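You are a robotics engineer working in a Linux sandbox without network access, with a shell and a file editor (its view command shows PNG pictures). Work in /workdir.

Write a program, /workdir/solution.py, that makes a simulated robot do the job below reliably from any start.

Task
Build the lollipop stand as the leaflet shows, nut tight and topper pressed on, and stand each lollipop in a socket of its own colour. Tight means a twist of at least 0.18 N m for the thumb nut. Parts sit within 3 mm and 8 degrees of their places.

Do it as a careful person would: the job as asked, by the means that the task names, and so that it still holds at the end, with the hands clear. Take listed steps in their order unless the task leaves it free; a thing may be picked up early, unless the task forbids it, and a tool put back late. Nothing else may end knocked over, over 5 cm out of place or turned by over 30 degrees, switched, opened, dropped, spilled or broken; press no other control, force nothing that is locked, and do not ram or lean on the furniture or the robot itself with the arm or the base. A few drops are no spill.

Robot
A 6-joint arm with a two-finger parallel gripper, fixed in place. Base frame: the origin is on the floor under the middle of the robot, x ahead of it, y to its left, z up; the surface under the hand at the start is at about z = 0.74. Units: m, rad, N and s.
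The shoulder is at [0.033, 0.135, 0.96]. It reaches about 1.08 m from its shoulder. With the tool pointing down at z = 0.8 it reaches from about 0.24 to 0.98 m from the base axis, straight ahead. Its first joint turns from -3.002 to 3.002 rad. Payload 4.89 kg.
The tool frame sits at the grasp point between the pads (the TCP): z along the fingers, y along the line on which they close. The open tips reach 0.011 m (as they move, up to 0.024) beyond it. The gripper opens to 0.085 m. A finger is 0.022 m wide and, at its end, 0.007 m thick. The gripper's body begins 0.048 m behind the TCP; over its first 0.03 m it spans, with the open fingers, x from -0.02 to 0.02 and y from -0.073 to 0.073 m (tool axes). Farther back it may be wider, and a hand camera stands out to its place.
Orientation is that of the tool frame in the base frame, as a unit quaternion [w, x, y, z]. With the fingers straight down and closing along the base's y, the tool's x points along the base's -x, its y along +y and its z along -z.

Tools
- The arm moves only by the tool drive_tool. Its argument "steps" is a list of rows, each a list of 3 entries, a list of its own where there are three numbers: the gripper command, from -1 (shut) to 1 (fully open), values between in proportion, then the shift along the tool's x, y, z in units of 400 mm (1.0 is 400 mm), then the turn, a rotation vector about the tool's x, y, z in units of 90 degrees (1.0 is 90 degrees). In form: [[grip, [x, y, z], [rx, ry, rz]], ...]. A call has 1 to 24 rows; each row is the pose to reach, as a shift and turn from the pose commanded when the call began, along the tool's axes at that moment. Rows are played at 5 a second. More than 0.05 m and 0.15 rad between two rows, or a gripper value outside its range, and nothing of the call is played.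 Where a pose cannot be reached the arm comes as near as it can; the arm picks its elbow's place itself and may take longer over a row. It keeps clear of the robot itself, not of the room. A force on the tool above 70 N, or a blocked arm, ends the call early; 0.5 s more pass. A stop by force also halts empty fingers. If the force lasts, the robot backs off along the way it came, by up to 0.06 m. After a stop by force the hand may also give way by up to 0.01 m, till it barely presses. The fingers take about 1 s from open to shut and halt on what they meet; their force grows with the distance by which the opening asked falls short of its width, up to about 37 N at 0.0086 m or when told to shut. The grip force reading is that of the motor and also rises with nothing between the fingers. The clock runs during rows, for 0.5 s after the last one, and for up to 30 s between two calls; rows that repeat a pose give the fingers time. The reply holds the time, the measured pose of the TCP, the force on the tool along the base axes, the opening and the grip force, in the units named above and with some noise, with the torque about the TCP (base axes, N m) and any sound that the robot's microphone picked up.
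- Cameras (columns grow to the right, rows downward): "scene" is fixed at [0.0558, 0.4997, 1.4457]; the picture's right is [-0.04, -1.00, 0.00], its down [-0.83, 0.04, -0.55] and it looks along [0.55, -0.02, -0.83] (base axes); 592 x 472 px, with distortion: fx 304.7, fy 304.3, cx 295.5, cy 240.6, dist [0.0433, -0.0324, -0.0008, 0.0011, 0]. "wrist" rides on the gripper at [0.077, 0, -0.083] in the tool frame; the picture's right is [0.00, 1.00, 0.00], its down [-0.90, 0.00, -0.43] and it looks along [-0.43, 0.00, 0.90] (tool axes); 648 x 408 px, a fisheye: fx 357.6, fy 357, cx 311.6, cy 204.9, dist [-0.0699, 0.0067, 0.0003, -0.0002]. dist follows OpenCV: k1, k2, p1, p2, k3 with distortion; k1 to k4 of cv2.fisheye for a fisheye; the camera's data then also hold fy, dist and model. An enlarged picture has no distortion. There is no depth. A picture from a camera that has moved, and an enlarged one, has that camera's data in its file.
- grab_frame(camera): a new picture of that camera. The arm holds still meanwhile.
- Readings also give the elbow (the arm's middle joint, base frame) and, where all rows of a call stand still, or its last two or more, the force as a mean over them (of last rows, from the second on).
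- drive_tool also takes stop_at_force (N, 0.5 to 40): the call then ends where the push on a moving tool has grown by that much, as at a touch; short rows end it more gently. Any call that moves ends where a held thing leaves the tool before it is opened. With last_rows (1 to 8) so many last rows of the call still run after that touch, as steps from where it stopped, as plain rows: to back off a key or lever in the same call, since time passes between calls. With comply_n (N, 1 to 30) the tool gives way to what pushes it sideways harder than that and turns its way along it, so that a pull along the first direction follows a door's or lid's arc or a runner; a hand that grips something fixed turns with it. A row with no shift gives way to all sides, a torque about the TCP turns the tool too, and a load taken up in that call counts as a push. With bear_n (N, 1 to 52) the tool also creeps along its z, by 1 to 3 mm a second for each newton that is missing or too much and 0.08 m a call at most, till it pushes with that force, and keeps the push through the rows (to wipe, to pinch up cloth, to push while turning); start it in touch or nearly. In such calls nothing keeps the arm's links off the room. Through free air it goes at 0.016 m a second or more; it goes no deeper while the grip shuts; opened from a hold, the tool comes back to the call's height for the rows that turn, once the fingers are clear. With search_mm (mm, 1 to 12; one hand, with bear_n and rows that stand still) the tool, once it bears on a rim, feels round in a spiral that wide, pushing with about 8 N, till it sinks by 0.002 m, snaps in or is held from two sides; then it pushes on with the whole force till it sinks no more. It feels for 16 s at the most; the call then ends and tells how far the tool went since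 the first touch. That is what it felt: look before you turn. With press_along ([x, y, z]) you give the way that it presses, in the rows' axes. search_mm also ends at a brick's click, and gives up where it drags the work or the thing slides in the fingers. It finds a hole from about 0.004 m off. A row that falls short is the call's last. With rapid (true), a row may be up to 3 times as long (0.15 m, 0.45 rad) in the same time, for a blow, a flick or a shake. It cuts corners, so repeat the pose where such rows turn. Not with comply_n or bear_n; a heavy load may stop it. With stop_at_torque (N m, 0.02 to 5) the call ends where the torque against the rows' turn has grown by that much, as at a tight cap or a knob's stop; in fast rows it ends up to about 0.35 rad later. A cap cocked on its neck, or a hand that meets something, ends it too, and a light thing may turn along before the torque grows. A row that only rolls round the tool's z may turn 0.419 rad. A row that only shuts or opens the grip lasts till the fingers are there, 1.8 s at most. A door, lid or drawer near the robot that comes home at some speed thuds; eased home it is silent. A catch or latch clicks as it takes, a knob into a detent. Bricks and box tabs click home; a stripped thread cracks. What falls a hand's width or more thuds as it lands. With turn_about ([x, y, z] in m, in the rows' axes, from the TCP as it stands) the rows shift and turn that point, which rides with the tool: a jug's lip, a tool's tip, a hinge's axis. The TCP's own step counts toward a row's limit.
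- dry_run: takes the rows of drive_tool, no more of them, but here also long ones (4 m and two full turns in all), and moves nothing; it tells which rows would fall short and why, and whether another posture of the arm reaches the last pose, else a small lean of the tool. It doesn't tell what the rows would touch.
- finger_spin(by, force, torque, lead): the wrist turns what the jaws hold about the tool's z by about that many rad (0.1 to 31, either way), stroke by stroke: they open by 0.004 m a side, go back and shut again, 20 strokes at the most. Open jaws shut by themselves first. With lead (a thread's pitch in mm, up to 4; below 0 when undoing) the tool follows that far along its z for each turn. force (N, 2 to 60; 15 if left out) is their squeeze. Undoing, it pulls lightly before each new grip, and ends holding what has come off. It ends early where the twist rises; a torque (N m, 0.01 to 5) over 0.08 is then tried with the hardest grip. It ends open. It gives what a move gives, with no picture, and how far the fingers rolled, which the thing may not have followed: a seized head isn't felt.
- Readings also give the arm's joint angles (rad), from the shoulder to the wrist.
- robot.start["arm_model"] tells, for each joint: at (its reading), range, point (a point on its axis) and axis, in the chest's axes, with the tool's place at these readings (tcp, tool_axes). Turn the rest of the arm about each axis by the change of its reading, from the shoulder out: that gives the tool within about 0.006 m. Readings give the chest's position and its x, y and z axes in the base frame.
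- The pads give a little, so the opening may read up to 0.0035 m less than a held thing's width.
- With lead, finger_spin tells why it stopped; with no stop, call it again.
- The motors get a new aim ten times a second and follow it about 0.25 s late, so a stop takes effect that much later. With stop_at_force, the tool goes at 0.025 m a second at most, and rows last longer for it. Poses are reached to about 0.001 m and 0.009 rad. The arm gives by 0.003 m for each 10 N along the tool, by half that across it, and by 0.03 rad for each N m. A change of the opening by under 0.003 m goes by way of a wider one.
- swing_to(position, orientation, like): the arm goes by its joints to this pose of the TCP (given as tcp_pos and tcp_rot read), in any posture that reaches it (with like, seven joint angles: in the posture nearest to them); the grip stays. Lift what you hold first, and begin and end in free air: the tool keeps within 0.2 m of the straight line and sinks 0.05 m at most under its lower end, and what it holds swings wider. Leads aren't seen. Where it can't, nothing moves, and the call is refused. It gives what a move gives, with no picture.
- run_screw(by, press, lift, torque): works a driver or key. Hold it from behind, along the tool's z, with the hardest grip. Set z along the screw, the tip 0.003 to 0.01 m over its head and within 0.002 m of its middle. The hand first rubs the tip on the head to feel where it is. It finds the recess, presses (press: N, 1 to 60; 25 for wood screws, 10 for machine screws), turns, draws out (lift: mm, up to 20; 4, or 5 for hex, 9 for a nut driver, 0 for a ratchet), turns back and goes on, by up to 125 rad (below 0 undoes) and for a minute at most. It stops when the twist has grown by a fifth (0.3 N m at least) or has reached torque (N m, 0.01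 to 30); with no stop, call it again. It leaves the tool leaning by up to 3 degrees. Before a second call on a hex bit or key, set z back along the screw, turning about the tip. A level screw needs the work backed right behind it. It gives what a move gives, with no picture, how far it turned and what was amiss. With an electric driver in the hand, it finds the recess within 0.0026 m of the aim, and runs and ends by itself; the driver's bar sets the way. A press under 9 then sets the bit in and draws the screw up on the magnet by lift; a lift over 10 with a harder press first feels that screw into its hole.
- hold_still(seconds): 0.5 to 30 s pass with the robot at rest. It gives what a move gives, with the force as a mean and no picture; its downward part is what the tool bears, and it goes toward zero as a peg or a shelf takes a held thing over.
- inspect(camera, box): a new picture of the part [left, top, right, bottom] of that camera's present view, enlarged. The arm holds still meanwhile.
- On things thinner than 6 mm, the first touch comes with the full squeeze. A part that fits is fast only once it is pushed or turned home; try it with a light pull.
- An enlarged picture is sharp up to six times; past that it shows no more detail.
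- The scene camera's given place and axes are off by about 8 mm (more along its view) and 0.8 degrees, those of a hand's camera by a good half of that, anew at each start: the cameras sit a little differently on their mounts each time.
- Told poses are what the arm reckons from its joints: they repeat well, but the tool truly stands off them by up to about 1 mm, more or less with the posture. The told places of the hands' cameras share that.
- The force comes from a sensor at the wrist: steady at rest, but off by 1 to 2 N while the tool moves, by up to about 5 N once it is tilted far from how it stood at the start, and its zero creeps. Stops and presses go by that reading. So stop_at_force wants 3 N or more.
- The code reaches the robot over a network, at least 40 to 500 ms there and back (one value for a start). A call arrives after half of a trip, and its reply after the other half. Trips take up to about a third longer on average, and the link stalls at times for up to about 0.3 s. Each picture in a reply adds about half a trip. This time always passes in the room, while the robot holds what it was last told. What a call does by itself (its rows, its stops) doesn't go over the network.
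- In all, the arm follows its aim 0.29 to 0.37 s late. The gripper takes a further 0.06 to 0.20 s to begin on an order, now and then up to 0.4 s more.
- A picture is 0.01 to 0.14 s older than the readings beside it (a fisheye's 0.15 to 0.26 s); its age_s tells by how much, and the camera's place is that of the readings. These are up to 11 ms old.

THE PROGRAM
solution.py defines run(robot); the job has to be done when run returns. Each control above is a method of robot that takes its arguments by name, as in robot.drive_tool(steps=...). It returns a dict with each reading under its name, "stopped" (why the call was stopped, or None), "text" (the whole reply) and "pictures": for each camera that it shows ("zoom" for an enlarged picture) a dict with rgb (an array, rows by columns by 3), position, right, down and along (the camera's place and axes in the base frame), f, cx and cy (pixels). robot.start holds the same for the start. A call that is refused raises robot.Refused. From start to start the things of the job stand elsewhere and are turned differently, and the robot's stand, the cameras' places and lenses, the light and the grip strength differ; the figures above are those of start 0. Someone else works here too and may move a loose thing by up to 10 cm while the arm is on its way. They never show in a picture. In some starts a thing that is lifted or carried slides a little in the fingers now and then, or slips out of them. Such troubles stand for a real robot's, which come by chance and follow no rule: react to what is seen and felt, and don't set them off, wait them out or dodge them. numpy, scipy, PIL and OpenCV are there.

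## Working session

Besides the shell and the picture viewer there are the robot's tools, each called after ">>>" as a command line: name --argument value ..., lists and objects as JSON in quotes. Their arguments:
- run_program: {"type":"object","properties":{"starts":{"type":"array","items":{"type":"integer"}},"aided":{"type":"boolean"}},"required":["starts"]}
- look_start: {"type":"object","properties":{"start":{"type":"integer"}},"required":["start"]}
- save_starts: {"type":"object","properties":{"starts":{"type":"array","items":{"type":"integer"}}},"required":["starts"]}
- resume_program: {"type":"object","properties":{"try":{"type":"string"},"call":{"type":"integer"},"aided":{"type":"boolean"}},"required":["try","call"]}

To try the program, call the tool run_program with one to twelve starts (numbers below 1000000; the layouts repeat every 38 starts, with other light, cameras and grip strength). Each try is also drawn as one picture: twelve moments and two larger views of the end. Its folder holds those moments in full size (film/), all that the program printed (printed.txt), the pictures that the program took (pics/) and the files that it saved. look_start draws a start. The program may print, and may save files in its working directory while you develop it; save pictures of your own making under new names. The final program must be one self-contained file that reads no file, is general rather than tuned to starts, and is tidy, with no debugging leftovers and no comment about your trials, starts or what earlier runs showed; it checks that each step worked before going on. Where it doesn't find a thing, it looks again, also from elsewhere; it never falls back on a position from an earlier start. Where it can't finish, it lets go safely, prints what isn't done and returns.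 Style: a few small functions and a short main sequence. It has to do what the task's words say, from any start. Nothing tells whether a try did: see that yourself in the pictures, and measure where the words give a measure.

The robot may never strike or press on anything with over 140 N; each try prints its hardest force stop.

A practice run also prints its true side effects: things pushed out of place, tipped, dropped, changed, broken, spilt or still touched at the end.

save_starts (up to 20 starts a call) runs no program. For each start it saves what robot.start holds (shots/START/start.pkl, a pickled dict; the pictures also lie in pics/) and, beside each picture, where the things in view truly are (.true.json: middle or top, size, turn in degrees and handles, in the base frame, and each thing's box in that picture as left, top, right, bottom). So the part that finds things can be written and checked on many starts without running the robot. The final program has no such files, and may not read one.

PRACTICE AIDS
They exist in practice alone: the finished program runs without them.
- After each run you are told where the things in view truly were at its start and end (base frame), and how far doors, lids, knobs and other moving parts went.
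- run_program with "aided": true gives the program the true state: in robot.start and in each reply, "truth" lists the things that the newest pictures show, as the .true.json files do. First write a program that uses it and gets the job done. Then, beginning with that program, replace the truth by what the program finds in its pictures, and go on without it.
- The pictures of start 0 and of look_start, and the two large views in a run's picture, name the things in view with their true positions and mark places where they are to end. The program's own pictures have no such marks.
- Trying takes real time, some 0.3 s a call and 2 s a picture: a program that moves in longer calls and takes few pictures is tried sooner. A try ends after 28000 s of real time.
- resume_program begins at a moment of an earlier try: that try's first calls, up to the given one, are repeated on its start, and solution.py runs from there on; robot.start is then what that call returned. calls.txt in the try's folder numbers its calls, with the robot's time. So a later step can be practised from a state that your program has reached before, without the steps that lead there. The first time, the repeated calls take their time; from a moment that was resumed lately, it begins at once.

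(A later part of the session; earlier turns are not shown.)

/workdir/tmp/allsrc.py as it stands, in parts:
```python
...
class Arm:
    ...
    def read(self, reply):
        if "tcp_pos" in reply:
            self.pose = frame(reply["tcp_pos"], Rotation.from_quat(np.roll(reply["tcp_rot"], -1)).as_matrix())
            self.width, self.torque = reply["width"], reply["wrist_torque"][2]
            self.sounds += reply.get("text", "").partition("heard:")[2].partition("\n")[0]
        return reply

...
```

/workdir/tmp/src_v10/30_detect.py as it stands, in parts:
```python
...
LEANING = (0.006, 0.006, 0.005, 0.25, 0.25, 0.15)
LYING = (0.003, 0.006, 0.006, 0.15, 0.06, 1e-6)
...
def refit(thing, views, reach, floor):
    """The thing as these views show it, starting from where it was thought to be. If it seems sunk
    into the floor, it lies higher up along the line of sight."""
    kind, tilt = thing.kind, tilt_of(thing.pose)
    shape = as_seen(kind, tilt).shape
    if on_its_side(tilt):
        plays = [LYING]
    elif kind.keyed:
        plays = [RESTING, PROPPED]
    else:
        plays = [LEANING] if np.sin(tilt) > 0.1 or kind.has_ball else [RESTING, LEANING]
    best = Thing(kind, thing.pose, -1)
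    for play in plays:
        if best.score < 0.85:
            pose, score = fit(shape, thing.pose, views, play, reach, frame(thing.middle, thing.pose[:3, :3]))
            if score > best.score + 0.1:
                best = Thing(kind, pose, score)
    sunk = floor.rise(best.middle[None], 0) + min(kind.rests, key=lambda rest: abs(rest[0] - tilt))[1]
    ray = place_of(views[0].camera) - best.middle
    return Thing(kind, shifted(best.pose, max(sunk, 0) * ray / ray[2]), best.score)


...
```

```bash
cd /workdir/dev && cat src/55_scene.py src/50_arm.py
```

```text
# ---------------------------------------------------------------- what is where

SURE = 0.75  # a sighting with a lower score gives way to a better one


class Scene:
    """The fixtures, the stand with all that is on it, and the loose parts."""

    def __init__(self, views, foot):
        self.rack, self.tray, self.leaflet, self.wall = find_fixtures(views)
        self.foot, self.stand, self.loose, self.doubts, self.failed_grips = foot, [foot], [], [], []
        self.bare, self.floor = bare_places(views), Relief([self.rack.pieces[0].points, self.tray.pieces[0].points])
        self.discover(views)

    def things(self, but=None):
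        return [thing for thing in [self.rack, self.tray, self.leaflet, self.wall] + self.stand + self.loose
                if thing is not but]

    @property
    def tiers(self):
        return [thing for thing in self.stand if thing.kind.sockets]

    def tier_under(self, thing):
        """The tier of the stand that a loose thing lies on, or None."""
        return next((tier for tier in self.tiers if apart(thing.middle, tier.middle) < tier.kind.radius
                     and 0 < (thing.middle - tier.middle)[2] < 0.03), None)

    def stand_before(self, kind):
        """The stand as it may be by the time that a part of this kind has its turn."""
        stand = [thing for thing in stacked_on(self.foot.pose) if STACK[thing.kind] < STACK.get(kind, 1)]
        sockets = free_sockets([], stand) if kind.is_lollipop else {}
        return stand + [Thing(lollipop, spot.pose) for lollipop, spots in sockets.items() for spot in spots]

    def loose_parts(self, kind):
        return [thing for thing in self.loose if thing.kind is kind]

    def missing(self, kind):
        """How many parts of a kind are in no place that is known for sure."""
        return kind.count - sum(thing.kind is kind and thing.score > SURE for thing in self.stand + self.loose)

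    def relief(self):
        """For crossing the table: it also clears loose parts that have been moved unseen."""
        return Relief(solids_of(self.things(but=self.wall)), TABLE + 0.07)

    def unhidden(self, view, thing):
        """The view without what may stand in front of a thing."""
        others = solids_of(other for other in self.things(but=self.wall) if other is not thing)
        return view.behind(points for points in others if points[:, 2].max() > thing.middle[2]
                           and 0 < view.depth(points.mean(0)) < view.depth(thing.middle))

    def sightings(self, view, kind, tier=None):
        """The parts of a kind that a view seems to show on the table, or fallen on to a tier: within reach
        and not at too low an angle."""
        if tier:
            poses = [pose for pose in guesses_in(view, BY_THE_HOLE.get(kind, kind), tier.middle[2])
                     if apart(along(pose, kind.middle), tier.middle) < tier.kind.radius + 0.003]
        else:
            poses = [*guesses_in(view, kind, TABLE), *guesses_in_rack(view, kind, self.rack)]
        for pose in poses:
            middle = along(pose, kind.middle)
            if 0.25 < apart(middle, SHOULDER) < 1.15 and view.looks_down_on(middle):
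                thing = refit(Thing(kind, pose), [view], 0.005 + kind.radius / 10, self.floor)
                if thing.score > 0.5:
                    yield thing

    def has_room_for(self, thing):
        """Whether no loose part is in a thing's place. A tier may have fallen on to small ones."""
        return not any(overlap(thing, other) and other.kind.radius > thing.kind.radius / 3 for other in self.loose)

    def discover(self, views, tier=None):
        """Look for the parts whose places are not known for sure, on the table or on a tier."""
        counts = {kind: self.missing(kind) for kind in LOOSE}
        unsure = [thing for thing in self.loose if thing.score <= SURE]
        self.loose = [thing for thing in self.loose if thing.score > SURE]
        known = [points for points in solids_of(self.stand + self.loose + [self.leaflet])
                 if not tier or points[:, 2].max() > tier.middle[2] + 0.004]
        views = [view.behind(known) for view in views]
        found = [thing for view in views for kind in LOOSE if counts[kind] > 0
                 for thing in self.sightings(view, kind, tier) if self.has_room_for(thing)]
        for thing in found:
            thing.score -= 0.12 * self.doubted(thing)
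        for thing in likeliest(unsure + [thing for thing in found if thing.score > 0.3], counts):
            if thing not in unsure and (again := refit(thing, views, 0.006, self.floor)).score > 0.5:
                thing.pose = again.pose
            self.loose.append(thing)

    def observe(self, view):
        """Bring the loose parts up to date with a view."""
        for thing in list(self.loose):
            if view.shows(thing.middle) and (clear := self.unhidden(view, thing)).shows(thing.middle):
                seen = refit(thing, [clear], 0.006, self.floor) if view.depth(thing.middle) < 0.3 else None
                if seen and seen.score > 0.7:
                    thing.pose, thing.score = seen.pose, max(thing.score, seen.score)
                elif is_gone(thing, clear):
                    self.loose.remove(thing)
        self.discover([view])

    def confirm(self, thing, view):
        """Make sure of a thing from close by: it may have been moved, or lie otherwise than it seemed."""
        clear = self.unhidden(view, thing)
        seen = refit(thing, [clear], 0.008, self.floor)
        for other in self.sightings(clear, thing.kind):
            if other.score > seen.score + 0.06 and overlap(other, thing):
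                seen = other
        partly_hidden = seen.in_socket or self.tier_under(seen)
        if seen.score > (0.5 if partly_hidden else max(0.72 - 0.06 * self.doubted(thing), 0.5)):
            thing.pose, thing.score = seen.pose, 1
        else:
            self.loose.remove(thing)
            self.doubts.append(thing)
        self.observe(view)
        if thing not in self.loose:
            raise NotThere(f"the {thing.kind.name} is not where it was")

    def doubted(self, thing):
        return sum(doubt.kind is thing.kind and overlap(thing, doubt) for doubt in self.doubts)

    def shape_among(self, things, pose):
        """The shape of these things in a pose's frame, with all else that may hide them."""
        return [Piece(piece.colour if thing in things else None, apply(inv(pose), piece.points))
                for thing in dict.fromkeys(things + self.stand + self.loose) for piece in thing.pieces]

    def fit_stand(self, views, guess, reach):
        """Move the stand as a whole to where the views show it, if they do."""
        shape = [Piece(None if thing.kind.is_lollipop else piece.colour, apply(inv(self.foot.pose), piece.points))
                 for thing in self.stand for piece in thing.pieces]
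        pose, score = fit(shape, guess, views, (0.005, 0.005, 0.0005, 1e-6, 1e-6, 0.05), reach)
        if score > 0.5:
            change = pose @ inv(self.foot.pose)
            for thing in self.stand:
                thing.pose = change @ thing.pose
        return score > 0.5

    def find_stand(self, views):
        """Find the stand, wherever it has been pushed, and how its tiers are turned."""
        tiers = self.tiers
        for tier in tiers:
            tier.pose = frame(along(self.foot.pose, STACK[tier.kind]), tier.pose[:3, :3])
        if not self.fit_stand(views, self.foot.pose, 0.005):
            shifts = 0.008 * np.array(list(product(range(-15, 16), range(-15, 16), [0])))
            yaws = np.radians(np.arange(-90, 90, 8) if tiers else [0])
            guesses = np.concatenate([shifted(pose, shifts) for pose in spun(self.foot.pose, yaws)])
            shape = self.shape_among(tiers or [self.foot], self.foot.pose)
            match = sum(colour_match(view, guesses, shape) for view in views)
            if not self.fit_stand(views, guesses[match.argmax()], 0.015):
                raise Trouble("the stand is not in sight")
        for tier in tiers:
            self.fit_part(tier, views, 0.008)

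    def fit_part(self, thing, views, reach):
        """Refine the pose of a part of the stand, or of the rack, if the views show it."""
        play = (0.002, 0.002, 0.001, 0.003, 0.003, 0.06)
        pose, score = fit(self.shape_among([thing], thing.pose), thing.pose, views, play, reach)
        if score > 0.45:
            thing.pose = pose
        return score > 0.45

    def fit_host(self, host, view):
        """Refine the pose of what a part is to go on or in."""
        if host is self.foot and self.fit_stand([view], host.pose, 0.005):
            self.fit_part(host, [view], 0.003)
        elif host is self.foot or not self.fit_part(host, [view], 0.005):
            raise Trouble(f"the {host.kind.name} is not where it was")

    def shows(self, thing, views):
        """Whether the views show a part in its place on the stand. A lollipop may lean in its socket."""
        shape = [piece._replace(colour=None) if piece.colour == "grey" else piece
                 for piece in self.shape_among([thing], thing.pose)]
        if thing.kind.is_lollipop:
            return any(fit(shape, thing.pose, [view], IN_SOCKET, 0.007)[1] > 0.33 for view in views)
        return fit(shape, thing.pose, views, ON_POST, 0.004)[1] > 0.45

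    def halts(self, kind, relief):
        """Free spots where a part may be left for a while: upright, in the rack or on the table, or lying."""
        free = self.bare[(relief.rise(self.bare[:, None], max(0.07, kind.radius + 0.02)) < 0.001)
                         & (apart(self.bare, self.foot.middle) > 0.2 + kind.radius)]
        places = []
        for place in free[np.argsort(abs(apart(free, SHOULDER) - 0.55) + 0.3 * apart(free, self.foot.middle))]:
            if len(places) < 3 and all(apart(place, other) > 0.1 for other in places):
                places.append(place)
        spots = [Spot(frame(place)) for place in places] if not kind.is_lollipop else [
            Spot(frame(mouth - SOCKET_DEPTH * UP), self.rack, SOCKET_DEPTH) for _, mouth in RACK.sockets
            if relief.rise(apply(self.rack.pose, mouth), 0.016) < 0.002]
        lying = [rest for rest in kind.rests if on_its_side(rest[0])] + [(np.pi / 2, 0.0255)] * (kind is TOPPER)
        for place, (tilt, height), yaw in product(places, lying, (-1.5, 0, 1.5)):
            axes = turn((bearing(place - SHOULDER) + yaw) * UP) @ turn([0, tilt, 0])
            middle = place + height * UP + 0.02 * axes[:, 2] * [1, 1, 0]
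            spots.append(Spot(frame(middle, axes) @ frame(-kind.middle * UP)))
        return spots


def stacked_on(foot):
    return [Thing(kind, shifted(foot, height * UP)) for kind, height in STACK.items()]


def free_sockets(stand, tiers):
    """For each kind of lollipop, the empty sockets of its colour on these tiers."""
    free = {}
    for tier in tiers:
        for colour, mouth in tier.kind.sockets:
            spot = Spot(frame(mouth - SOCKET_DEPTH * UP), tier, SOCKET_DEPTH)
            if all(apart(place_of(spot.pose), thing.middle) > 0.02 for thing in stand):
                free.setdefault(LOLLIPOPS[colour], []).append(spot)
    return free


def is_gone(thing, view):
    """Whether the view shows bare table or board where a thing should be."""
    ring = apply(thing.pose, 0.75 * thing.kind.radius * heading(np.arange(12) * np.pi / 6) + thing.kind.middle * UP)
    own, table, wood = (colour_at(view, colour, ring).mean() for colour in (thing.kind.colour, "table", "wood"))
    return own < 0.25 and table + wood > 0.6 and view.looks_down_on(thing.middle)


def roughly_find_foot(arm):
    """Where the foot is: from the fixed camera, or else from a sweep with the hand's."""
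    picture = arm.robot.start["pictures"]["scene"]
    for angle in np.array([0, 0.5, -0.5, 1, -1, 1.5, -1.5, 0]) + bearing(place_of(arm.pose)):
        for spot in round_patches(View(picture, white_balance([picture])), FOOT, TABLE + FOOT.middle):
            return spot
        arm.travel(lookout(0.6 * heading(angle) + TABLE * UP, 1.24), ALOFT)
        picture = arm.snap()
    raise Trouble("the foot is not in sight")


def find_post(arm, disc):
    """The foot, turned as its flat post is: from an enlarged picture straight down the post."""
    arm.travel(lookout(along(disc, POST_TOP), 1.03, angle=0), ALOFT)
    guesses, play = spun(disc, np.radians(np.arange(0, 180, 20))), (0.002, 0.002, 0.0003, 1e-6, 1e-6, 0.3)
    return Thing(FOOT, *best_fit(POST_END, guesses, [arm.look(AHEAD)], play, 0.004))


def survey(arm):
    """Look the table over with shut fingers, and measure the camera's own pose on the way."""
    arm.gap = 0
    spot = roughly_find_foot(arm)
    for turned in (0, 0.15, -0.15):
        try:
            pictures, tools = [], []
            for pose in foot_poses(spot) + survey_poses(spot, turned):
                arm.travel(pose, ALOFT)
                pictures.append(arm.snap())
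                tools.append(arm.pose)
            arm.balance = white_balance(pictures)
            views = [View(picture, arm.balance) for picture in pictures]
            tips = [apply(tool, SHUT_TIPS)[0] for tool in tools]
            spot = next((place_of(disc) for disc in map(find_foot, views[::-1]) if disc is not None), spot)
            arm.fix, disc = calibrate(views[:5], tips, find_fingertips(views, views[0].project(tips[0])))
            if (foot := find_post(arm, disc)).score <= SURE:
                raise Trouble("the post is not in sight")
            return Scene([view.moved(arm.fix).behind(hand_solids(tool, 0)) for view, tool in zip(views, tools)], foot)
        except Trouble as trouble:
            failure = trouble
    raise failure


# ---------------------------------------------------------------- the robot

WIDE, NEAR, AHEAD = [106, 0, 518, 230], [150, 70, 474, 270], [250, 0, 374, 100]  # parts of the wrist camera's view
SHUT_TIPS = np.array([0.011, 0, 0.0195])


class Arm:
    """The robot with its last readings, the pose last asked of it, and its camera's corrections."""

    def __init__(self, robot):
        self.robot, self.sounds = robot, ""
        self.read(robot.start)
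        self.aim, self.readings, self.gap = self.pose, 1, FULL_GAP
        self.fix, self.balance = np.eye(4), None
        self.held = None  # a thing with its pose in the tool's frame

    def read(self, reply):
        if "tcp_pos" in reply:
            self.pose = frame(reply["tcp_pos"], Rotation.from_quat(np.roll(reply["tcp_rot"], -1)).as_matrix())
            self.width, self.torque = reply["width"], reply["wrist_torque"][2]
            self.sounds += reply.get("text", "").partition("heard:")[2].partition("\n")[0]
        return reply

    def call(self, control, **arguments):
        try:
            return self.read(getattr(self.robot, control)(**arguments))
        except self.robot.Refused as refusal:
            raise Trouble(str(refusal)) from refusal

    def track(self, aim):
        """Rows count from the pose last asked, which is never told: average it from the readings."""
        error = inv(aim) @ self.pose
        six = np.concatenate([place_of(error), rotvec_of(error[:3, :3])])
        lost = np.linalg.norm(six[:3]) > 0.003 or np.linalg.norm(six[3:]) > 0.03
        self.readings = 1 if lost else min(self.readings + 1, 5)
        self.aim = aim @ twist(six / self.readings)

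    def drive(self, poses, **options):
        """Play rows. Returns why they were stopped, or None."""
        for first in range(0, len(poses), 20):
            chunk = np.array(line([self.aim, poses[first]])[:-1][:4] + list(poses[first:first + 20]))
            rows = [[2 * float(self.gap) / FULL_GAP - 1, (place_of(row) / 0.4).tolist(),
                     (rotvec_of(row[:3, :3]) / (np.pi / 2)).tolist()] for row in inv(self.aim) @ chunk]
            stopped = self.call("drive_tool", steps=rows, **options)["stopped"]
            self.track(self.pose if stopped else chunk[-1])
            self.check_hold()
            if stopped:
                self.readings = 0
                return stopped
        return None

    def check_hold(self):
        """If the held part is gone, open the fingers at once: they may have shut on something else."""
        if self.held and self.width < max(self.held.kind.width / 2, self.held.kind.width - 0.009):
            kind, self.held = self.held.kind, None
            self.set_gap(kind.width + 0.007)
            raise Trouble(f"the {kind.name} slipped out of the fingers")

    def move(self, rows):
        """Play rows that lead through free air."""
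        stopped = self.drive(rows + rows[-1:])
        if stopped or np.linalg.norm(place_of(self.pose) - place_of(rows[-1])) > 0.01:
            raise Trouble(stopped or "the arm fell short")

    def slide(self, *poses):
        """Go straight from pose to pose."""
        self.move([row for leg in zip((self.aim,) + poses, poses) for row in line(leg)])

    @property
    def points(self):
        """Points all over the hand and what it holds."""
        held = [apply(self.held.pose, part_points(self.held.kind))] if self.held else []
        return np.concatenate([HAND_POINTS] + held)

    def travel(self, goal, relief):
        self.move(crossing(self.aim, goal, relief, self.points))

    def set_gap(self, gap):
        self.gap = gap
        self.drive(2 * [self.aim])

    def snap(self, box=WIDE):
        return self.call("inspect", camera="wrist", box=box)["pictures"]["zoom"]

    def look(self, box=WIDE):
        return View(self.snap(box), self.balance, self.fix).behind(hand_solids(self.pose, self.width))


def lookout(target, height, roll=0.0, lean=0.0, angle=0.2):
    """A tool pose at this height from which the camera sees a point at this angle from the fingers'
    direction. The fingers lean away from the robot by `lean`."""
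    z = np.sin(lean) * heading(bearing(target - SHOULDER)) - np.cos(lean) * UP
    tool = tool_pose(target * [1, 1, 0] + height * UP, z, np.float64(roll))
    for _ in range(3):
        eye, ray = apply(tool, EYE)[0], tool[:3, :3] @ [-np.sin(angle), 0, np.cos(angle)]
        tool = tool_pose(place_of(tool) + target - (eye + ray * (target[2] - eye[2]) / ray[2]), z, np.float64(roll))
    return within_reach(tool)


def survey_poses(foot, turned=0.0):
    """Tool poses whose pictures cover the table round the foot."""
    middle = bearing(foot - SHOULDER) + 0.13 + turned
    far = min(apart(foot, SHOULDER) + 0.27, 0.83)
    rows = [(far, 1.24, 0.11, angle) for angle in (-0.6, -0.2, 0.2, 0.6)]
    rows += [(far / 2 + 0.1, 1.15, 0, angle) for angle in (0.6, 0, -0.6)]
    return [lookout(SHOULDER * [1, 1, 0] + radius * heading(middle + angle) + TABLE * UP, height, 3 * turned, lean)
            for radius, height, lean, angle in rows]


def foot_poses(foot):
    """Tool poses that show the foot from five sides."""
    return [lookout(foot, *way) for way in ((1.06, -2.2, 0.25, 0.2), (1.06, -1.1, 0, 0), (1.06, 0, -0.2, 0.25),
                                            (1.14, 1.1, 0, 0.3), (1.06, 2.2, 0.1, -0.05))]
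```

```bash
cd /workdir/dev && cat src/10_models.py; cat t_f3.py; cat t_f4.py; cat t_final.py
```

```text
# ---------------------------------------------------------------- the parts

Piece = namedtuple("Piece", "colour points")  # convex; one without a colour only hides and obstructs


def lathe(colour, *rings, at=(0, 0), sides=40):
    """A round piece from pairs of radius and height. Pieces are given in mm."""
    circle = heading(np.arange(sides) * 2 * np.pi / sides)
    return Piece(colour, np.concatenate([r * circle + [at[0], at[1], h] for r, h in rings]) / 1000)


def ball(colour, radius, height):
    return lathe(colour, *[(radius * np.sin(a), height - radius * np.cos(a)) for a in np.linspace(0.1, 3.04, 17)])


def block(colour, xs, ys, zs):
    return Piece(colour, np.array(list(product(xs, ys, zs))) / 1000)


@dataclass(eq=False)
class Kind:
    name: str
    shape: list
    colour: str = None  # it is first spotted as a round patch of this colour ...
    radius: float = 0  # ... and this radius, ...
    middle: float = 0  # ... at this height on its axis
    width: float = 0  # between the pads, ...
    grip: float = 0  # ... at this height on its axis
    rests: list = ()  # the tilt of its axis and the height of its middle, for each way in which it may lie
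    keyed: bool = False  # its turn about its axis matters, up to half a turn
    sockets: tuple = ()  # colour and mouth of each
    count: int = 1
    aside: float = 0  # how far off its axis the middle of the pads lies

    @property
    def length(self):
        return max(piece.points[:, 2].max() for piece in self.shape)

    @property
    def is_lollipop(self):
        return self.colour in LOLLIPOPS

    @property
    def has_ball(self):
        return self.is_lollipop or self is TOPPER

    @property
    def reversible(self):
        return self in (SHORT_SLEEVE, LONG_SLEEVE, COLLAR)


@dataclass(eq=False)
class Thing:
    kind: Kind
    pose: np.ndarray
    score: float = 1.0

    @property
    def middle(self):
        return along(self.pose, self.kind.middle)

    @property
    def in_socket(self):
        return self.kind.is_lollipop and tilt_of(self.pose) < 0.4

    @property
    def reversed(self):
        return Thing(self.kind, self.pose @ frame(self.kind.length * UP, turn([np.pi, 0, 0])))

    @property
    def pieces(self):
        return [Piece(piece.colour, apply(self.pose, piece.points)) for piece in self.kind.shape]


def solids_of(things):
    return [piece.points for thing in things for piece in thing.pieces]


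def tier(name, radius, ring, first, colours):
    spots = ring * heading(np.radians(first) + np.arange(2 * len(colours)) * np.pi / len(colours))
    shape = [lathe("white", (radius, 0), (radius, 5), sides=96), lathe(None, (16, 5), (16, 30)),
             block("hole", (-7.5, 7.5), (-4.5, 4.5), (30,))]
    shape += [lathe(colour, (7.2, 5), (7.2, 25), at=spot) for colour, spot in zip(2 * colours, spots)]
    return Kind(name, shape, "white", radius / 1000, 0.005, 0.032, 0.021, [(0, 0.005)], keyed=True,
                sockets=tuple(zip(2 * colours, spots / 1000 + 0.025 * UP)))


def sleeve(name, length, grip):
    shape = [lathe("pink", (13.5, 0), (13.5, length)), lathe("hole", (8.5, length))]
    return Kind(name, shape, "pink", 0.0135, length / 2000, 0.027, grip,
                [(0, length / 2000), (np.pi / 2, 0.0135)])


def lollipop(colour):
    shape = [ball(colour, 12.85, 81), lathe(colour, (13.2, 78.7), (13.2, 83.3)), lathe(colour, (4.7, 58), (2.6, 64)),
             lathe(colour, (2.6, 64), (2.6, 69)), lathe("grey", (1.3, 0), (2, 0.7), (2, 58))]
    return Kind(colour + " lollipop", shape, colour, 0.013, 0.081, 0.027, 0.081, [(1.434, 0.0132)], count=2)


def rack():
    spots = 62 * np.array([(x, y, 0) for y in (-1, 0, 1) for x in (-1.5, -0.5, 0.5, 1.5) if y < 1 or abs(x) < 1])
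    shape = [block("wood", (-109, 109), (-79.5, 79.5), (0, 8)), block(None, (-14, 14), (-104, 104), (0, 6))]
    shape += [lathe("white", (6.3, 8), (6.3, 29.5), at=spot) for spot in spots]
    return Kind("rack", shape, sockets=tuple(("white", spot / 1000 + 0.0295 * UP) for spot in spots))


DISC = lathe("pink", (70, 2), (70, 8.5), (69.55, 9.55), (68.5, 10), sides=96)
POST_END = [block("metal", (-7, 7), (-4, 4), (158.5,)), lathe("metal", (3, 160), (3, 193), (2, 194))]
FOOT = Kind("foot", [DISC, block(None, (-7, 7), (-4, 4), (10, 160)), POST_END[1]], "pink", 0.07, 0.01, keyed=True)
SHORT_SLEEVE = sleeve("short sleeve", 22, 0.013)
LONG_SLEEVE = sleeve("long sleeve", 60, 0.036)
LARGE_TIER = tier("large tier", 88, 76, 0, ["red", "yellow", "green"])
SMALL_TIER = tier("small tier", 55, 44, 45, ["purple", "orange"])
COLLAR = Kind("collar", [lathe("metal", (14, 8)), lathe(None, (13, 0), (13, 6)), lathe("hole", (3.5, 8))],
              "grey", 0.014, 0.004, 0.028, 0.006, [(0, 0.004), (np.pi / 2, 0.014)])
NUT = Kind("thumb nut", [lathe("dark", (14.75, 4.5), (14.75, 14)), lathe(None, (7, 0), (7, 4.5)),
                         lathe("hole", (3.27, 14)), lathe("hole", (3.27, 0))],
           "black", 0.015, 0.009, 0.0295, 0.009, [(0, 0.009), (np.pi / 2, 0.015), (np.pi, 0.005)])
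TOPPER = Kind("topper", [ball("pink", 23.85, 52), lathe("white", (25.1, 48), (25.1, 56)),
                         lathe("pink", (8, 0), (8, 30)), lathe("hole", (3.2, 0))],
              "pink", 0.024, 0.052, 0.048, 0.052, [(0, 0.052), (1.24, 0.024), (np.pi, 0.0195)])
LOLLIPOPS = {colour: lollipop(colour) for colour in ("green", "yellow", "red", "orange", "purple")}
STICK_GRIPS = ((0.004, 0.044), (0.004, 0.025), (0.0066, 0.054))  # width and height; the last is at the wrapper's neck
OTHER_GRIPS = {kind: [replace(kind, width=width, grip=grip) for width, grip in STICK_GRIPS]
               for kind in LOLLIPOPS.values()} | {kind: [replace(kind, aside=0.009)] for kind in (COLLAR, NUT)}
NUT_ON_EDGE = replace(NUT, shape=[piece._replace(colour="dark") for piece in NUT.shape[:2]], radius=0.0125)
BY_THE_HOLE = {COLLAR: replace(COLLAR, colour="black", radius=0.0035)}  # how it is spotted on white
FINGERTIPS = replace(COLLAR, name="fingertips", width=0, grip=0)  # nothing, held by the very ends of shut fingers
RACK = rack()
TRAY = Kind("tray", [block("wood", (-137, 137), (-25.5, 25.5), (0, 8)), block(None, (-160, 160), (-14, 14), (0, 6))]
            + [lathe(None, (7.5, 8), (7.5, 15), at=(x, 0)) for x in range(-110, 111, 55)])
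LEAFLET = Kind("leaflet", [Piece("white", np.array([
    (x, 0.097 + side * 0.097 * (1 - rise), 0.266 * rise) for x in (-0.218, 0.218) for side in (-1, 1)
    for rise in (step / 6, (step + 1) / 6)])) for step in range(6)])
WALL = Kind("wall", [block(None, (-2000, 2000), (190, 2000), (0, 1500))])

# The leaflet's order, with the height above the table at which each part comes to rest on the post.
STACK = {SHORT_SLEEVE: 0.018, LARGE_TIER: 0.04, LONG_SLEEVE: 0.07, SMALL_TIER: 0.13, COLLAR: 0.16, NUT: 0.174,
         TOPPER: 0.185}
LOOSE = list(STACK) + list(LOLLIPOPS.values())
NAMED = {kind.name: kind for kind in LOOSE}
POST_TOP, STUD_TOP, NUT_TIGHT, SOCKET_DEPTH = 0.16, 0.194, 0.1675, 0.02


# ---------------------------------------------------------------- the arm and the hand

SHOULDER = np.array([0.06, 0.0, 0.96])
UPPER_ARM, FOREARM, WRIST_SIDE, WRIST_LINK, HAND = 0.425, 0.392, 0.134, 0.100, 0.2418
FULL_GAP, PAD_HALF = 0.085, 0.011
EYE = np.array([0.077, 0, -0.083])  # the camera in the tool's frame

Posture = namedtuple("Posture", "reach room roll links")


def wrist_axes(place, z):
    """The wrist's centre from the shoulder, the arm's outward direction, and that of the last link."""
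    wrist = place - HAND * z - SHOULDER
    pan = bearing(wrist) - np.arcsin(WRIST_SIDE / np.maximum(apart(wrist, 0), WRIST_SIDE))
    return wrist, heading(pan), unit(np.cross(z, heading(pan + np.pi / 2)))


def posture(tool):
    """For a tool pose: how far the arm stretches, how much nearer the tool could come before the elbow
    folds up or meets the robot's body, the last joint's angle, and points along the links."""
    wrist, out, link = wrist_axes(place_of(tool), axis_of(tool))
    bend, side = wrist - WRIST_LINK * link, np.cross(UP, out)
    end = bend - WRIST_SIDE * side
    reach = np.linalg.norm(end, axis=-1, keepdims=True)
    share = np.clip((reach ** 2 + UPPER_ARM ** 2 - FOREARM ** 2) / (2 * reach * UPPER_ARM), -1, 1)
    elbow = UPPER_ARM * (share * unit(end) + np.sqrt(1 - share ** 2) * np.cross(unit(end), side))
    forearm = np.linspace(end, elbow, 14) + 0.007 * side
    links = [wrist + 0.05 * axis_of(tool), wrist, *np.linspace(bend, end, 5), *forearm, elbow + WRIST_SIDE * side]
    roll = np.arctan2((tool[..., :3, 1] * link).sum(-1), -(tool[..., :3, 0] * link).sum(-1))
    lean = np.arctan2((elbow * out).sum(-1), elbow[..., 2])
    least_lean = np.interp(bearing(out), [0.2, 0.55, 1.2, 2], [-0.7, -0.25, -0.23, 0])
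    room = np.min([UPPER_ARM * (lean - least_lean), reach[..., 0] - 0.17, (end * out).sum(-1) - 0.06], 0)
    return Posture(reach[..., 0], room, roll, np.stack(links, -2) + SHOULDER)


def tool_pose(place, z, roll):
    """The tool pose with this direction of the fingers and this angle of the last joint."""
    link = wrist_axes(place, z)[2]
    x = -np.cos(roll)[..., None] * link - np.sin(roll)[..., None] * np.cross(z, link)
    return frame(place, np.stack([x, np.cross(z, x), np.broadcast_to(z, x.shape)], -1))


def tip_reach(gap):
    """How far the fingertips stand out beyond the TCP."""
    return np.sqrt(0.0574 ** 2 - (gap / 2 - 0.0057) ** 2) - 0.033


def loft(*ends):
    """The corners of a solid between two rectangles, each as (x from, x to, y from, y to, z) in mm."""
    return np.array([[[(x, y, end[4]) for y in end[2:4]] for x in end[:2]] for end in ends]) / 1000


def finger_solids(gap):
    y, z = 500 * gap, 1000 * tip_reach(gap)
    cuts = [(-11, 11, y, y + 7.5, z), (-11, 11, y, y + 13, z - 9), (-11, 11, y, y + 14, z - 30),
            (-11, 11, y, y + 20, z - 38)]
    finger = [loft(a, b) for a, b in zip(cuts, cuts[1:])]
    finger.append(loft((-19.5, 19.5, y + 1, y + 30, z - 39), (-19.5, 19.5, 6, 74, -70)))
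    return finger + [solid * [1, -1, 1] for solid in finger]


BODY_SOLIDS = [loft((-20, 20, -70, 70, -62), (-20, 20, -70, 70, -95)),
               loft((-32, 32, -38, 38, -68), (-42, 42, -42, 42, -150)),
               loft((-57, -35, -24, 24, -88), (-57, -35, -24, 24, -135))]
CAMERA_SOLIDS = [loft((63, 103, -17, 17, -76), (63, 103, -17, 17, -118)),
                 loft((35, 70, -9, 9, -88), (35, 70, -9, 9, -112))]


def hand_solids(tool, gap):
    """What the hand may hide from its camera."""
    return [apply(tool, solid.reshape(-1, 3)) for solid in finger_solids(gap) + BODY_SOLIDS]
from t_final import *
at=calib('046_start3824'); floor=Relief([]); ims=[]
for c in (259,284,286,288):
    tool,v=at(c,0.066 if c==259 else 0)
    ts=[refit(Thing(TOPPER,p),[v],0.005+TOPPER.radius/10,floor) for p in guesses_in(v,TOPPER,TABLE)]
    print(c,[((t.middle*1e3).round(),round(np.degrees(tilt_of(t.pose))),round(t.score,2)) for t in ts],'tool',place_of(tool)*1e3,round(180-np.degrees(tilt_of(tool))))
    if ts and c in(259,288):
        t=max(ts,key=lambda t:t.score); im=draw(v,[t]); x,y=v.project(t.middle).astype(int); r=110 if c==259 else 60; ims.append(cv2.resize(im[max(y-r,0):y+r,x-r:x+r],(500,500),interpolation=cv2.INTER_CUBIC))
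at=calib('046_start3829')
for c in (138,143,145):
    tool,v=at(c,0.046 if c==138 else 0.028); im=np.clip(v.rgb*(110/v.level),0,255).astype('u1')[:,:,::-1].copy()
    if c==138:
        ts=[refit(Thing(COLLAR,p),[v],0.0064,floor) for p in guesses_in(v,COLLAR,TABLE)]; t=max(ts,key=lambda t:t.score); hold=inv(shifted(tool,-.045*UP)@frame(BACK_OFF*UP))@t.pose
        print([((t.middle*1e3).round(),round(np.degrees(tilt_of(t.pose))),round(t.score,2)) for t in ts],round(180-np.degrees(tilt_of(tool))))
    else:
        t=fit_held(Thing(COLLAR,tool@hold),tool,v); hold=inv(tool)@t.pose
    print(c,lean(hold),along(hold,.004)*1e3,t.score,tip_reach(.028))
    x,y=v.project(t.middle).astype(int); r=70; ims.append(cv2.resize(draw(v,[t])[y-r:y+r,x-r:x+r],(500,500),interpolation=cv2.INTER_CUBIC))
sheet(ims,'/workdir/tmp/a.png',3,450)
from t_final import *
import re
def free(K,pose,v,shape=None):
    p,s=fit(shape or K.shape,pose,[v],(0.01,0.01,0.01,0.002,0.002,1e-6),0.002,frame(along(pose,K.middle),pose[:3,:3])); return (along(p,K.middle)-along(pose,K.middle))[2]*1e3
out={}
for d in sorted(glob.glob('/workdir/runs/0[34][27]_start*')):
    r=d.split('/')[-1]
    if r[:3] not in('037','042'): continue
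    for m in re.finditer(r'#(\d+) confirm (collar|thumb nut|short sleeve) s (1.00|0.9\d).*tilt 0',open(d+'/log.txt').read()):
        arm,sc,v=load(r,int(m[1])); K=KINDS[m[2]]; t=refit(sc.loose_parts(K)[0],[v],.008,sc.floor)
        if v.depth(t.middle)>.22 or t.middle[2]-K.middle>.742: continue
        pose=t.pose.copy(); out.setdefault(K.name,[]).append(free(K,pose,v))
        if K is COLLAR:
            for R in(13.7,13.5): out.setdefault(R,[]).append(free(K,pose,v,[lathe("metal",(R,8))]+K.shape[1:]))
for k,v in out.items(): print(k,len(v),np.percentile(v,[0,20,50,80,100]))
ins,get=final_shots('046_start3829'); pictures,tools=zip(*[get(c) for c in ins[:12]])
bal=white_balance(pictures); views=[View(p,bal) for p in pictures]; tips=[apply(t,SHUT_TIPS)[0] for t in tools]
fix,disc=calibrate(views[:5],tips,find_fingertips(views,views[0].project(tips[0])))
sc=Scene([v.moved(fix).behind(hand_solids(t,0)) for v,t in zip(views,tools)],Thing(FOOT,disc)); at=calib('046_start3829')
t=sc.loose_parts(COLLAR)[0]; print('survey',t.middle*1e3,np.degrees(tilt_of(t.pose)),t.score)
tool,v=at(138,.046); sc.confirm(t,v); print('confirm',t.middle*1e3,np.degrees(tilt_of(t.pose)),'free',free(COLLAR,t.pose,v))
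tool,v=at(143,.028); g=shifted(tool,-.07*UP); hold=inv(g)@t.pose; print('grasp tool',place_of(g)*1e3,'tips z',along(g,tip_reach(.028))[2]*1e3,lean(hold),along(hold,.004)*1e3)
for c in(143,145):
    tool,v=at(c,.028); s=fit_held(Thing(COLLAR,tool@hold),tool,v); hold=inv(tool)@s.pose; print(c,lean(hold),along(hold,.004)*1e3,s.score,'bottom z',s.pose[2,3]*1e3,'tool tilt',180-np.degrees(tilt_of(tool)))
from dbg import *
import re,dbg,json
def final_shots(run):
    start=int(run.split('start')[1]); s=pickle.load(open(f'/workdir/shots/{start}/start.pkl','rb'))
    tool=frame(s['tcp_pos'],Rotation.from_quat(np.roll(s['tcp_rot'],-1)).as_matrix())
    cam=lambda p:frame(p['position'],turn(rotvec_of(np.column_stack([p[n] for n in('right','down','along')]))))
    rel=inv(tool)@cam(s['pictures']['wrist'])
    pics=sorted(glob.glob(f'/workdir/runs/{run}/pics/*_zoom.png'),key=lambda f:int(re.search(r'(\d+)_zoom',f)[1]))
    ins=[int(l.split()[0]) for l in open(f'/workdir/runs/{run}/calls.txt') if l.split()[-1]=='inspect']
    def get(call):
        f=pics[ins.index(call)]; p=json.load(open(f[:-3]+'json')); p['rgb']=cv2.imread(f)[:,:,::-1].copy()
        return p,cam(p)@inv(rel)
    return ins,get
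def calib(run):
    ins,get=final_shots(run); pictures,tools=zip(*[get(c) for c in ins[:12]])
    bal=white_balance(pictures); views=[View(p,bal) for p in pictures]; tips=[apply(t,SHUT_TIPS)[0] for t in tools]
    fix,disc=calibrate(views[:5],tips,find_fingertips(views,views[0].project(tips[0])))
    def at(call,width):
        p,tool=get(call); return tool,View(p,bal,fix).behind(hand_solids(tool,width))
    return at
def lean(h):
    a=-axis_of(h); return np.degrees([np.arctan2(a[0],a[2]),np.arcsin(a[1])])
if __name__=='__main__':
    at=calib('044_start3059'); K=LOLLIPOPS['orange']; floor=Relief([])
    tool,v=at(603,0.045)
    th=max((refit(Thing(K,p),[v],.006,floor) for p in guesses_in(v,K,TABLE)),key=lambda t:t.score); print(th.score,th.middle*1e3)
    tool,v=at(608,0.026); hold=inv(shifted(tool,-0.07*UP))@th.pose; print(lean(hold)); ims=[]
    for c in (608,611,614,617):
        tool,v=at(c,0.026); s=fit_held(Thing(K,tool@hold),tool,v); hold=inv(tool)@s.pose
        print(c,s.score,lean(hold),along(hold,K.grip)*1e3,'tool tilt',180-np.degrees(tilt_of(tool)),'tilt',np.degrees(tilt_of(s.pose))); ims.append(draw(v,[s]))
    sheet(ims,'/workdir/tmp/a.png',2,700)
```

```bash
cd /workdir/dev && python3 - <<'E'
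import re
s=open('src/30_detect.py').read()
s=s.replace("""        plays = [LYING]
""","""        plays = [LYING, LEANING] if kind.has_ball else [LYING]
""")
open('src/30_detect.py','w').write(s)
E
cat build.sh; head -30 dbg.py; grep -h "collar" /workdir/runs/033_start29/log.txt | head -20; ls /workdir/runs | tr '\n' ' ' | tail -c 900
```

```text
#!/bin/bash
# usage: build.sh [extra files appended]  -> /workdir/solution.py
cd /workdir; cat dev/src/*.py "$@" > solution.py; python3 -m py_compile solution.py && wc -l solution.py
from devlib import *
exec(load_src('60'))
np.set_printoptions(precision=1,suppress=True,linewidth=200)
KINDS={k.name:k for k in LOOSE+[FOOT,RACK,TRAY,LEAFLET,WALL]}
def un(l): return [Thing(KINDS[n],p) for n,p in l]
class FakeArm(Arm):
    def __init__(s,d):
        s.pose=s.aim=d['tool']; s.width=d['width']; s.fix=d['fix']; s.balance=d['balance']; s.held=(un(d['held']) or [None])[0]
def load(run,n,later=None):
    d=pickle.load(open(glob.glob(f'/workdir/runs/{run}/shots/{n:03d}.pkl')[0],'rb'))
    d['pic']['rgb']=cv2.imdecode(d['pic']['rgb'],1)
    e=d if later is None else pickle.load(open(glob.glob(f'/workdir/runs/{run}/shots/{later:03d}.pkl')[0],'rb'))
    if later: d.update(fix=e['fix'],balance=e['balance'])
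    arm=FakeArm(d); sc=None
    if e['scene']:
        sc=Scene.__new__(Scene); sc.rack,sc.tray,sc.leaflet,sc.wall=un(e['scene']['fixtures']); sc.stand=un(e['scene']['stand']); sc.foot=sc.stand[0]; sc.loose=un(e['scene']['loose']); sc.bare=e['scene']['bare']; sc.doubts=[]; sc.floor=Relief([sc.rack.pieces[0].points, sc.tray.pieces[0].points]); sc.failed_grips=[]
    if arm.balance is None: arm.balance=white_balance([d['pic']])
    return arm,sc,View(d['pic'],arm.balance,arm.fix).behind(hand_solids(d['tool'],d['width']))
def draw(v,things,reach=0.002,im=None):
    if im is None:
        im=np.clip(v.rgb*(110/v.level),0,255).astype('u1')[:,:,::-1].copy()
        cv2.drawContours(im,cv2.findContours(v.blind,cv2.RETR_LIST,cv2.CHAIN_APPROX_NONE)[0],-1,(255,255,0),1)
    for t in things:
        if t.kind is WALL: continue
        e=match_edges(v,t.pose,t.kind.shape,reach); p=v.project(apply(t.pose,e.points)); m=abs(misses(e,t.pose))
        for q,c,x in zip(p,e.clear,m): cv2.circle(im,tuple((q*8).round().astype(int)),8,(0,255,0) if c and x<1.2 else (0,255,255) if c else (0,0,255),-1,cv2.LINE_AA,3)
    return im
def show(run,ns,cols=3,w=648,later=None):
    ims=[]
    for n in ns:
[ 106  273.9] PICK collar [282. 895. 748.] tilt 23 goals 1
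[ 108  279.4]   #34 confirm collar s 1.00 moved [-3.8 -3.1  1.1] tilt 24
[ 117  302.6]    lower on foot short -0.3 raised 0.3 side [-0.4 -0.1] collar
[ 120  306.4]   #37 shows collar True [0.84]
[ 120  306.4]   #37 left collar at goal
_start15 031_start17 031_start19 031_start20 031_start21 031_start22 032_start23 032_start24 032_start25 032_start26 032_start28 032_start30 032_start31 032_start32 033_start2 033_start27 033_start28 033_start29 033_start34 033_start35 033_start36 033_start37 034_start2 035_start2 036_start2 037_start1033 037_start1072 037_start760 037_start799 037_start877 037_start916 037_start955 037_start994 038_start877 039_start877 040_start877 041_start1111 041_start1228 041_start1267 041_start1384 041_start1462 041_start1500 041_start1601 041_start2047 042_start2289 042_start2292 042_start2293 042_start2296 042_start2298 042_start2301 042_start2308 042_start2313 043_start1500 044_start3050 044_start3054 044_start3055 044_start3057 044_start3059 044_start3060 044_start3062 044_start3063 046_start3819 046_start3824 046_start3825 046_start3826 046_start3827 046_start3829 046_start3830 046_start3831 
```

```bash
cd /workdir && grep -h -E "hold collar|hold thumb nut" runs/03[1237]_start*/log.txt runs/042_start*/log.txt | head -8; grep -n "def \|^class " dev/x_debug.py
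```

```text
10:def _say(*a):
14:def _wrap(owner, name):
15:    def deco(new):
17:        def both(*a, **k):
26:def _mm(v):
30:def _lean(hold):
36:def _(old, self, control, **k):
57:def _(old, self, *a):
72:def _(old, self, *a):
81:def _(old, self, thing, view):
91:def _(old, self, view):
100:def _(old, self, host, view):
109:def _(old, *a):
116:def _(old, arm):
128:def _(old, arm, scene, thing, grip):
134:def _(old, arm, scene, thing, goals):
140:def _(old, arm, spot, tool):
147:def _(old, self, thing, views):
156:def _(old, arm, spot):
163:def _(old, *a):
172:def _(old, self, views):
181:def _(old, arm, disc):
188:def _(old, arm, scene):
194:def _(old, arm, scene, site):
201:def _(old, arm, scene, thing, goals):
208:def _(old, arm, scene, trouble):
214:def _(old, arm, scene, thing):
221:def _(old, self, views, tier=None):
228:def _trouble(self, *a):
237:def _(old, robot):
```

```bash
cd /workdir/dev && grep -A8 "PICK collar" /workdir/runs/033_start29/log.txt | head -20; echo; for f in /workdir/runs/03[1237]_start*/log.txt /workdir/runs/042_start*/log.txt; do grep -A4 "PICK collar" $f | grep -E "grasp|hold|held" | head -2 | cut -c15-150 | tr '\n' '|' ; echo; done | head -40; python3 t_f3.py 2>&1 | head -5
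```

```text
[ 106  273.9] PICK collar [282. 895. 748.] tilt 23 goals 1
[ 108  279.4]   #34 confirm collar s 1.00 moved [-3.8 -3.1  1.1] tilt 24
[ 109  281.9]    grasp  cost 1.9 gap 42 lean [30. -0.] tool tilt 9
[ 113  290.1]   #35 hold s [0.98] grip [ 4.9  0.5 21.2] lean [30.3 -0.1] tip moved [-0.1 -0.6 -0.2] w 27.9
[ 115  295.1]   #36 hold s [0.96] grip [ 5.1  0.6 21.5] lean [30.3 -0.2] tip moved [0.3 0.1 0.3] w 27.9
[ 115  295.1]        host foot [ 0.2 -0.   0. ] turn [ 0.  -0.  -0.2] s [0.74, 0.67]
[ 117  302.6]    lower on foot short -0.3 raised 0.3 side [-0.4 -0.1] collar
[ 120  306.4]   #37 shows collar True [0.84]
[ 120  306.4]   #37 left collar at goal

   grasp  cost 12.1 gap 46 lean [40. -0.] tool tilt 40|  #23 hold s [1.0] grip [ 6.6  0.1 21. ] lean [40.  -0.1] tip moved [-0.4 -0.5 -0.3] w 27.5|
   grasp  cost 0.2 gap 46 lean [ 0. -0.] tool tilt 0|  #44 hold s [0.97] grip [-0.2 -0.1 18.9] lean [-0.1  0. ] tip moved [ 0.  -0.1 -0. ] w 27.7|
   grasp  cost 0.1 gap 46 lean [0. 0.] tool tilt 0|  #45 hold s [1.0] grip [ 0.7  0.6 19. ] lean [-0.2  0.1] tip moved [0.3 0.1 0.3] w 27.9|
   grasp  cost 0.1 gap 46 lean [0. 0.] tool tilt 0|  #64 hold s [0.98] grip [ 0.3  0.2 18.1] lean [-0.3 -0.1] tip moved [ 0.1  0.2 -0.2] w 27.2|
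   grasp  cost 0.1 gap 46 lean [ 0. -0.] tool tilt 0|   grasp  cost 0.3 gap 46 lean [0. 0.] tool tilt 0|
   grasp  cost 0.6 gap 46 lean [20. -0.] tool tilt 20|  #46 hold s [1.0] grip [ 3.4 -0.5 20.8] lean [20.2 -0. ] tip moved [-0.2 -0.6 -0.2] w 27.2|
   grasp  cost 0.0 gap 46 lean [0. 0.] tool tilt 0|  #45 hold s [1.0] grip [ 0.2 -0.1 19.8] lean [ 0.2 -0.1] tip moved [-0.1  0.2  0. ] w 27.1|
   grasp  cost 0.1 gap 46 lean [ 0. -0.] tool tilt 0|  #49 hold s [0.96] grip [ 0.3 -0.9 19.1] lean [-0.1  0.1] tip moved [-0.  -0.  -0.2] w 27.6|
   grasp  cost 0.2 gap 46 lean [0. 0.] tool tilt 0|  #31 hold s [1.0] grip [ 0.3 -0.1 18. ] lean [-0.5 -0. ] tip moved [ 0.1  0.6 -0.3] w 27.6|
   grasp  cost 1.6 gap 46 lean [10. -0.] tool tilt 10|  #31 hold s [1.0] grip [ 1.3  0.5 21.6] lean [10.1 -0.1] tip moved [0.1 0.8 0.5] w 26.8|
   grasp  cost 0.1 gap 46 lean [0. 0.] tool tilt 0|  #40 hold s [0.95] grip [ 0.6 -0.1 18.8] lean [-0.2  0.3] tip moved [ 0.1 -0.6 -0.3] w 27.6|
   grasp  cost 0.0 gap 46 lean [ 0. -0.] tool tilt 0|  #43 hold s [1.0] grip [ 1.2 -0.1 18.6] lean [-0.2  0.1] tip moved [ 0.4 -1.2 -0.2] w 27.3|
   grasp  cost 0.0 gap 46 lean [0. 0.] tool tilt 0|  #31 hold s [0.95] grip [ 0.9  0.1 18.9] lean [-0.1  0.2] tip moved [-0.1 -0.4 -0.2] w 27.4|
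   grasp  cost 0.1 gap 46 lean [0. 0.] tool tilt 0|  #52 hold s [0.95] grip [ 0.4  0.1 20. ] lean [ 0.5 -0.2] tip moved [-0.   0.5  0.6] w 27.1|
   grasp  cost 0.1 gap 46 lean [0. 0.] tool tilt 0|  #38 hold s [0.98] grip [ 0.5 -0.5 18.8] lean [-0.5 -0.2] tip moved [ 0.3 -0.5 -0.1] w 27.6|
   grasp  cost 0.0 gap 46 lean [ 0. -0.] tool tilt 0|  #31 hold s [1.0] grip [-0.1  0.2 18.7] lean [ 0.2 -0.1] tip moved [-0.2  0.6 -0.7] w 27.1|
   grasp  cost 0.8 gap 42 lean [0. 0.] tool tilt 0|  #31 hold s [0.98] grip [ 0.4 -0.2 20.4] lean [-0.1  0.1] tip moved [ 0.3 -0.2  0.3] w 27.2|
   grasp  cost 0.2 gap 46 lean [0. 0.] tool tilt 0|  #37 hold s [0.31, 0.3, 0.29, 0.29, 0.27, 0.22, 0.11, 0.21] grip [-0.7  0.7 18.5] lean [-0.2  0. ] tip moved [0. 0. 0.] w 28.1|
   grasp  cost 0.0 gap 46 lean [0. 0.] tool tilt 0|  #31 hold s [0.95] grip [ 0.2  0.3 18.3] lean [0.  0.1] tip moved [ 0.1 -0.1  0.1] w 27.4|
   grasp  cost 1.9 gap 42 lean [30. -0.] tool tilt 9|  #35 hold s [0.98] grip [ 4.9  0.5 21.2] lean [30.3 -0.1] tip moved [-0.1 -0.6 -0.2] w 27.9|
   grasp  cost 0.0 gap 46 lean [ 0. -0.] tool tilt 0|  #31 hold s [1.0] grip [-0.1 -0.5 19. ] lean [0.2 0.2] tip moved [-0.2 -0.4 -0.2] w 27.3|
   grasp  cost 0.1 gap 46 lean [ 0. -0.] tool tilt 0|  #32 hold s [0.95] grip [-0.6  0.  19.2] lean [-0.2 -0.1] tip moved [ 0.2 -0.1  0. ] w 28.0|
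   grasp  cost 0.2 gap 46 lean [ 0. -0.] tool tilt 0|  #31 hold s [0.85] grip [-0.1  0.3 18.6] lean [-0.2  0.2] tip moved [ 0.1  0.5 -0.2] w 27.7|
   grasp  cost 0.1 gap 46 lean [ 0. -0.] tool tilt 0|  #31 hold s [0.96] grip [ 0.4  0.3 19.2] lean [-0.2  0.1] tip moved [ 0.2  0.4 -0.3] w 26.8|
   grasp  cost 1.0 gap 46 lean [20.  0.] tool tilt 20|  #31 hold s [1.0] grip [ 3.   0.2 21.5] lean [19.7  0. ] tip moved [0.2 0.8 0.2] w 27.6|
   grasp  cost 0.0 gap 46 lean [0. 0.] tool tilt 0|  #39 hold s [1.0] grip [-0.2 -0.2 18.5] lean [-0.2 -0. ] tip moved [ 0.2 -0.  -0.2] w 27.1|
   grasp  cost 0.2 gap 46 lean [10. -0.] tool tilt 10|  #39 hold s [1.0] grip [ 1.1  0.3 21.7] lean [10.  -0.2] tip moved [0.2 0.4 0.2] w 26.9|
   grasp  cost 0.2 gap 46 lean [0. 0.] tool tilt 0|  #35 hold s [0.97] grip [-0.1 -0.3 20.5] lean [-0. -0.] tip moved [ 0.2 -0.3  0.2] w 27.6|
   grasp  cost 0.2 gap 46 lean [0. 0.] tool tilt 0|  #35 hold s [0.98] grip [-0.1 -0.1 19.1] lean [0.5 0. ] tip moved [ 0.  -0.4  0.3] w 27.3|
   grasp  cost 0.0 gap 46 lean [0. 0.] tool tilt 0|  #35 hold s [0.98] grip [ 0.2  0.2 19.2] lean [ 0.2 -0.1] tip moved [-0.2  0.1  0. ] w 27.5|
   grasp  cost 0.1 gap 46 lean [0. 0.] tool tilt 0|  #31 hold s [0.98] grip [ 0.4  0.4 18.6] lean [-0.1  0. ] tip moved [0.1 0.8 0.1] w 27.1|
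   grasp  cost 0.1 gap 46 lean [ 0. -0.] tool tilt 0|  #36 hold s [0.97] grip [ 0.2 -0.2 19.4] lean [-0.2  0. ] tip moved [0.4 0.2 0. ] w 27.3|
   grasp  cost 0.1 gap 46 lean [ 0. -0.] tool tilt 0|   grasp  cost 0.2 gap 46 lean [10.  0.] tool tilt 10|
   grasp  cost 0.2 gap 46 lean [ 0. -0.] tool tilt 0|  #32 hold s [1.0] grip [-0.3 -0.1 18.2] lean [0.3 0.3] tip moved [-0.5 -0.4 -0.6] w 27.5|
   grasp  cost 0.1 gap 46 lean [0. 0.] tool tilt 0|  #31 hold s [1.0] grip [ 0.7  0.  19.2] lean [-0.2  0.3] tip moved [ 0.6 -0.3 -0.1] w 28.1|
   grasp  cost 0.2 gap 46 lean [ 0. -0.] tool tilt 0|  #37 hold s [1.0] grip [ 0.4 -0.4 19. ] lean [-0. -0.] tip moved [-0.1 -0.6 -0.4] w 27.4|
   grasp  cost 0.0 gap 46 lean [0. 0.] tool tilt 0|  #31 hold s [1.0] grip [ 0.5  0.1 19.1] lean [-0.1 -0.1] tip moved [ 0.3  0.1 -0.1] w 27.5|
   grasp  cost 0.0 gap 46 lean [0. 0.] tool tilt 0|  #45 hold s [1.0] grip [ 0.1  0.2 19.4] lean [-0.5 -0. ] tip moved [ 0.6 -0.3  0.3] w 27.2|
   grasp  cost 0.0 gap 46 lean [ 0. -0.] tool tilt 0|  #40 hold s [1.0] grip [ 0.2  0.7 19. ] lean [0.5 0.1] tip moved [-0.   1.   0.1] w 27.3|
   grasp  cost 0.7 gap 46 lean [ 0. -0.] tool tilt 0|  #35 hold s [1.0] grip [ 0.1 -0.3 18.9] lean [ 0. -0.] tip moved [-0.  -0.5 -0.1] w 27.6|
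259 [(array([116., 569., 792.]), 0, 0.92), (array([140., 550., 764.]), 71, 0.24), (array([127., 558., 776.]), 166, 0.01)] tool [107.5 576.5 871.7] 20
284 [(array([-31., 782., 792.]), 0, 0.12), (array([-37., 790., 766.]), 66, 0.6), (array([-34., 788., 760.]), 173, 0.45)] tool [  89.4  735.4 1239.6] 6
286 [(array([-30., 768., 792.]), 0, 0.38), (array([-37., 794., 764.]), 71, 0.51), (array([-37., 793., 760.]), 175, 0.37)] tool [  80.7  494.4 1149.5] 0
288 [(array([-39., 782., 792.]), 2, 0.24), (array([-37., 790., 765.]), 51, 0.84), (array([-36., 791., 760.]), 179, 0.47)] tool [ -31.9  756.5 1059.8] 7
[(array([279., 893., 744.]), 22, 1.0), (array([399., 962., 744.]), 0, 0.13), (array([282., 888., 754.]), 90, 0.16), (array([395., 956., 754.]), 90, 0.24)] 10
```

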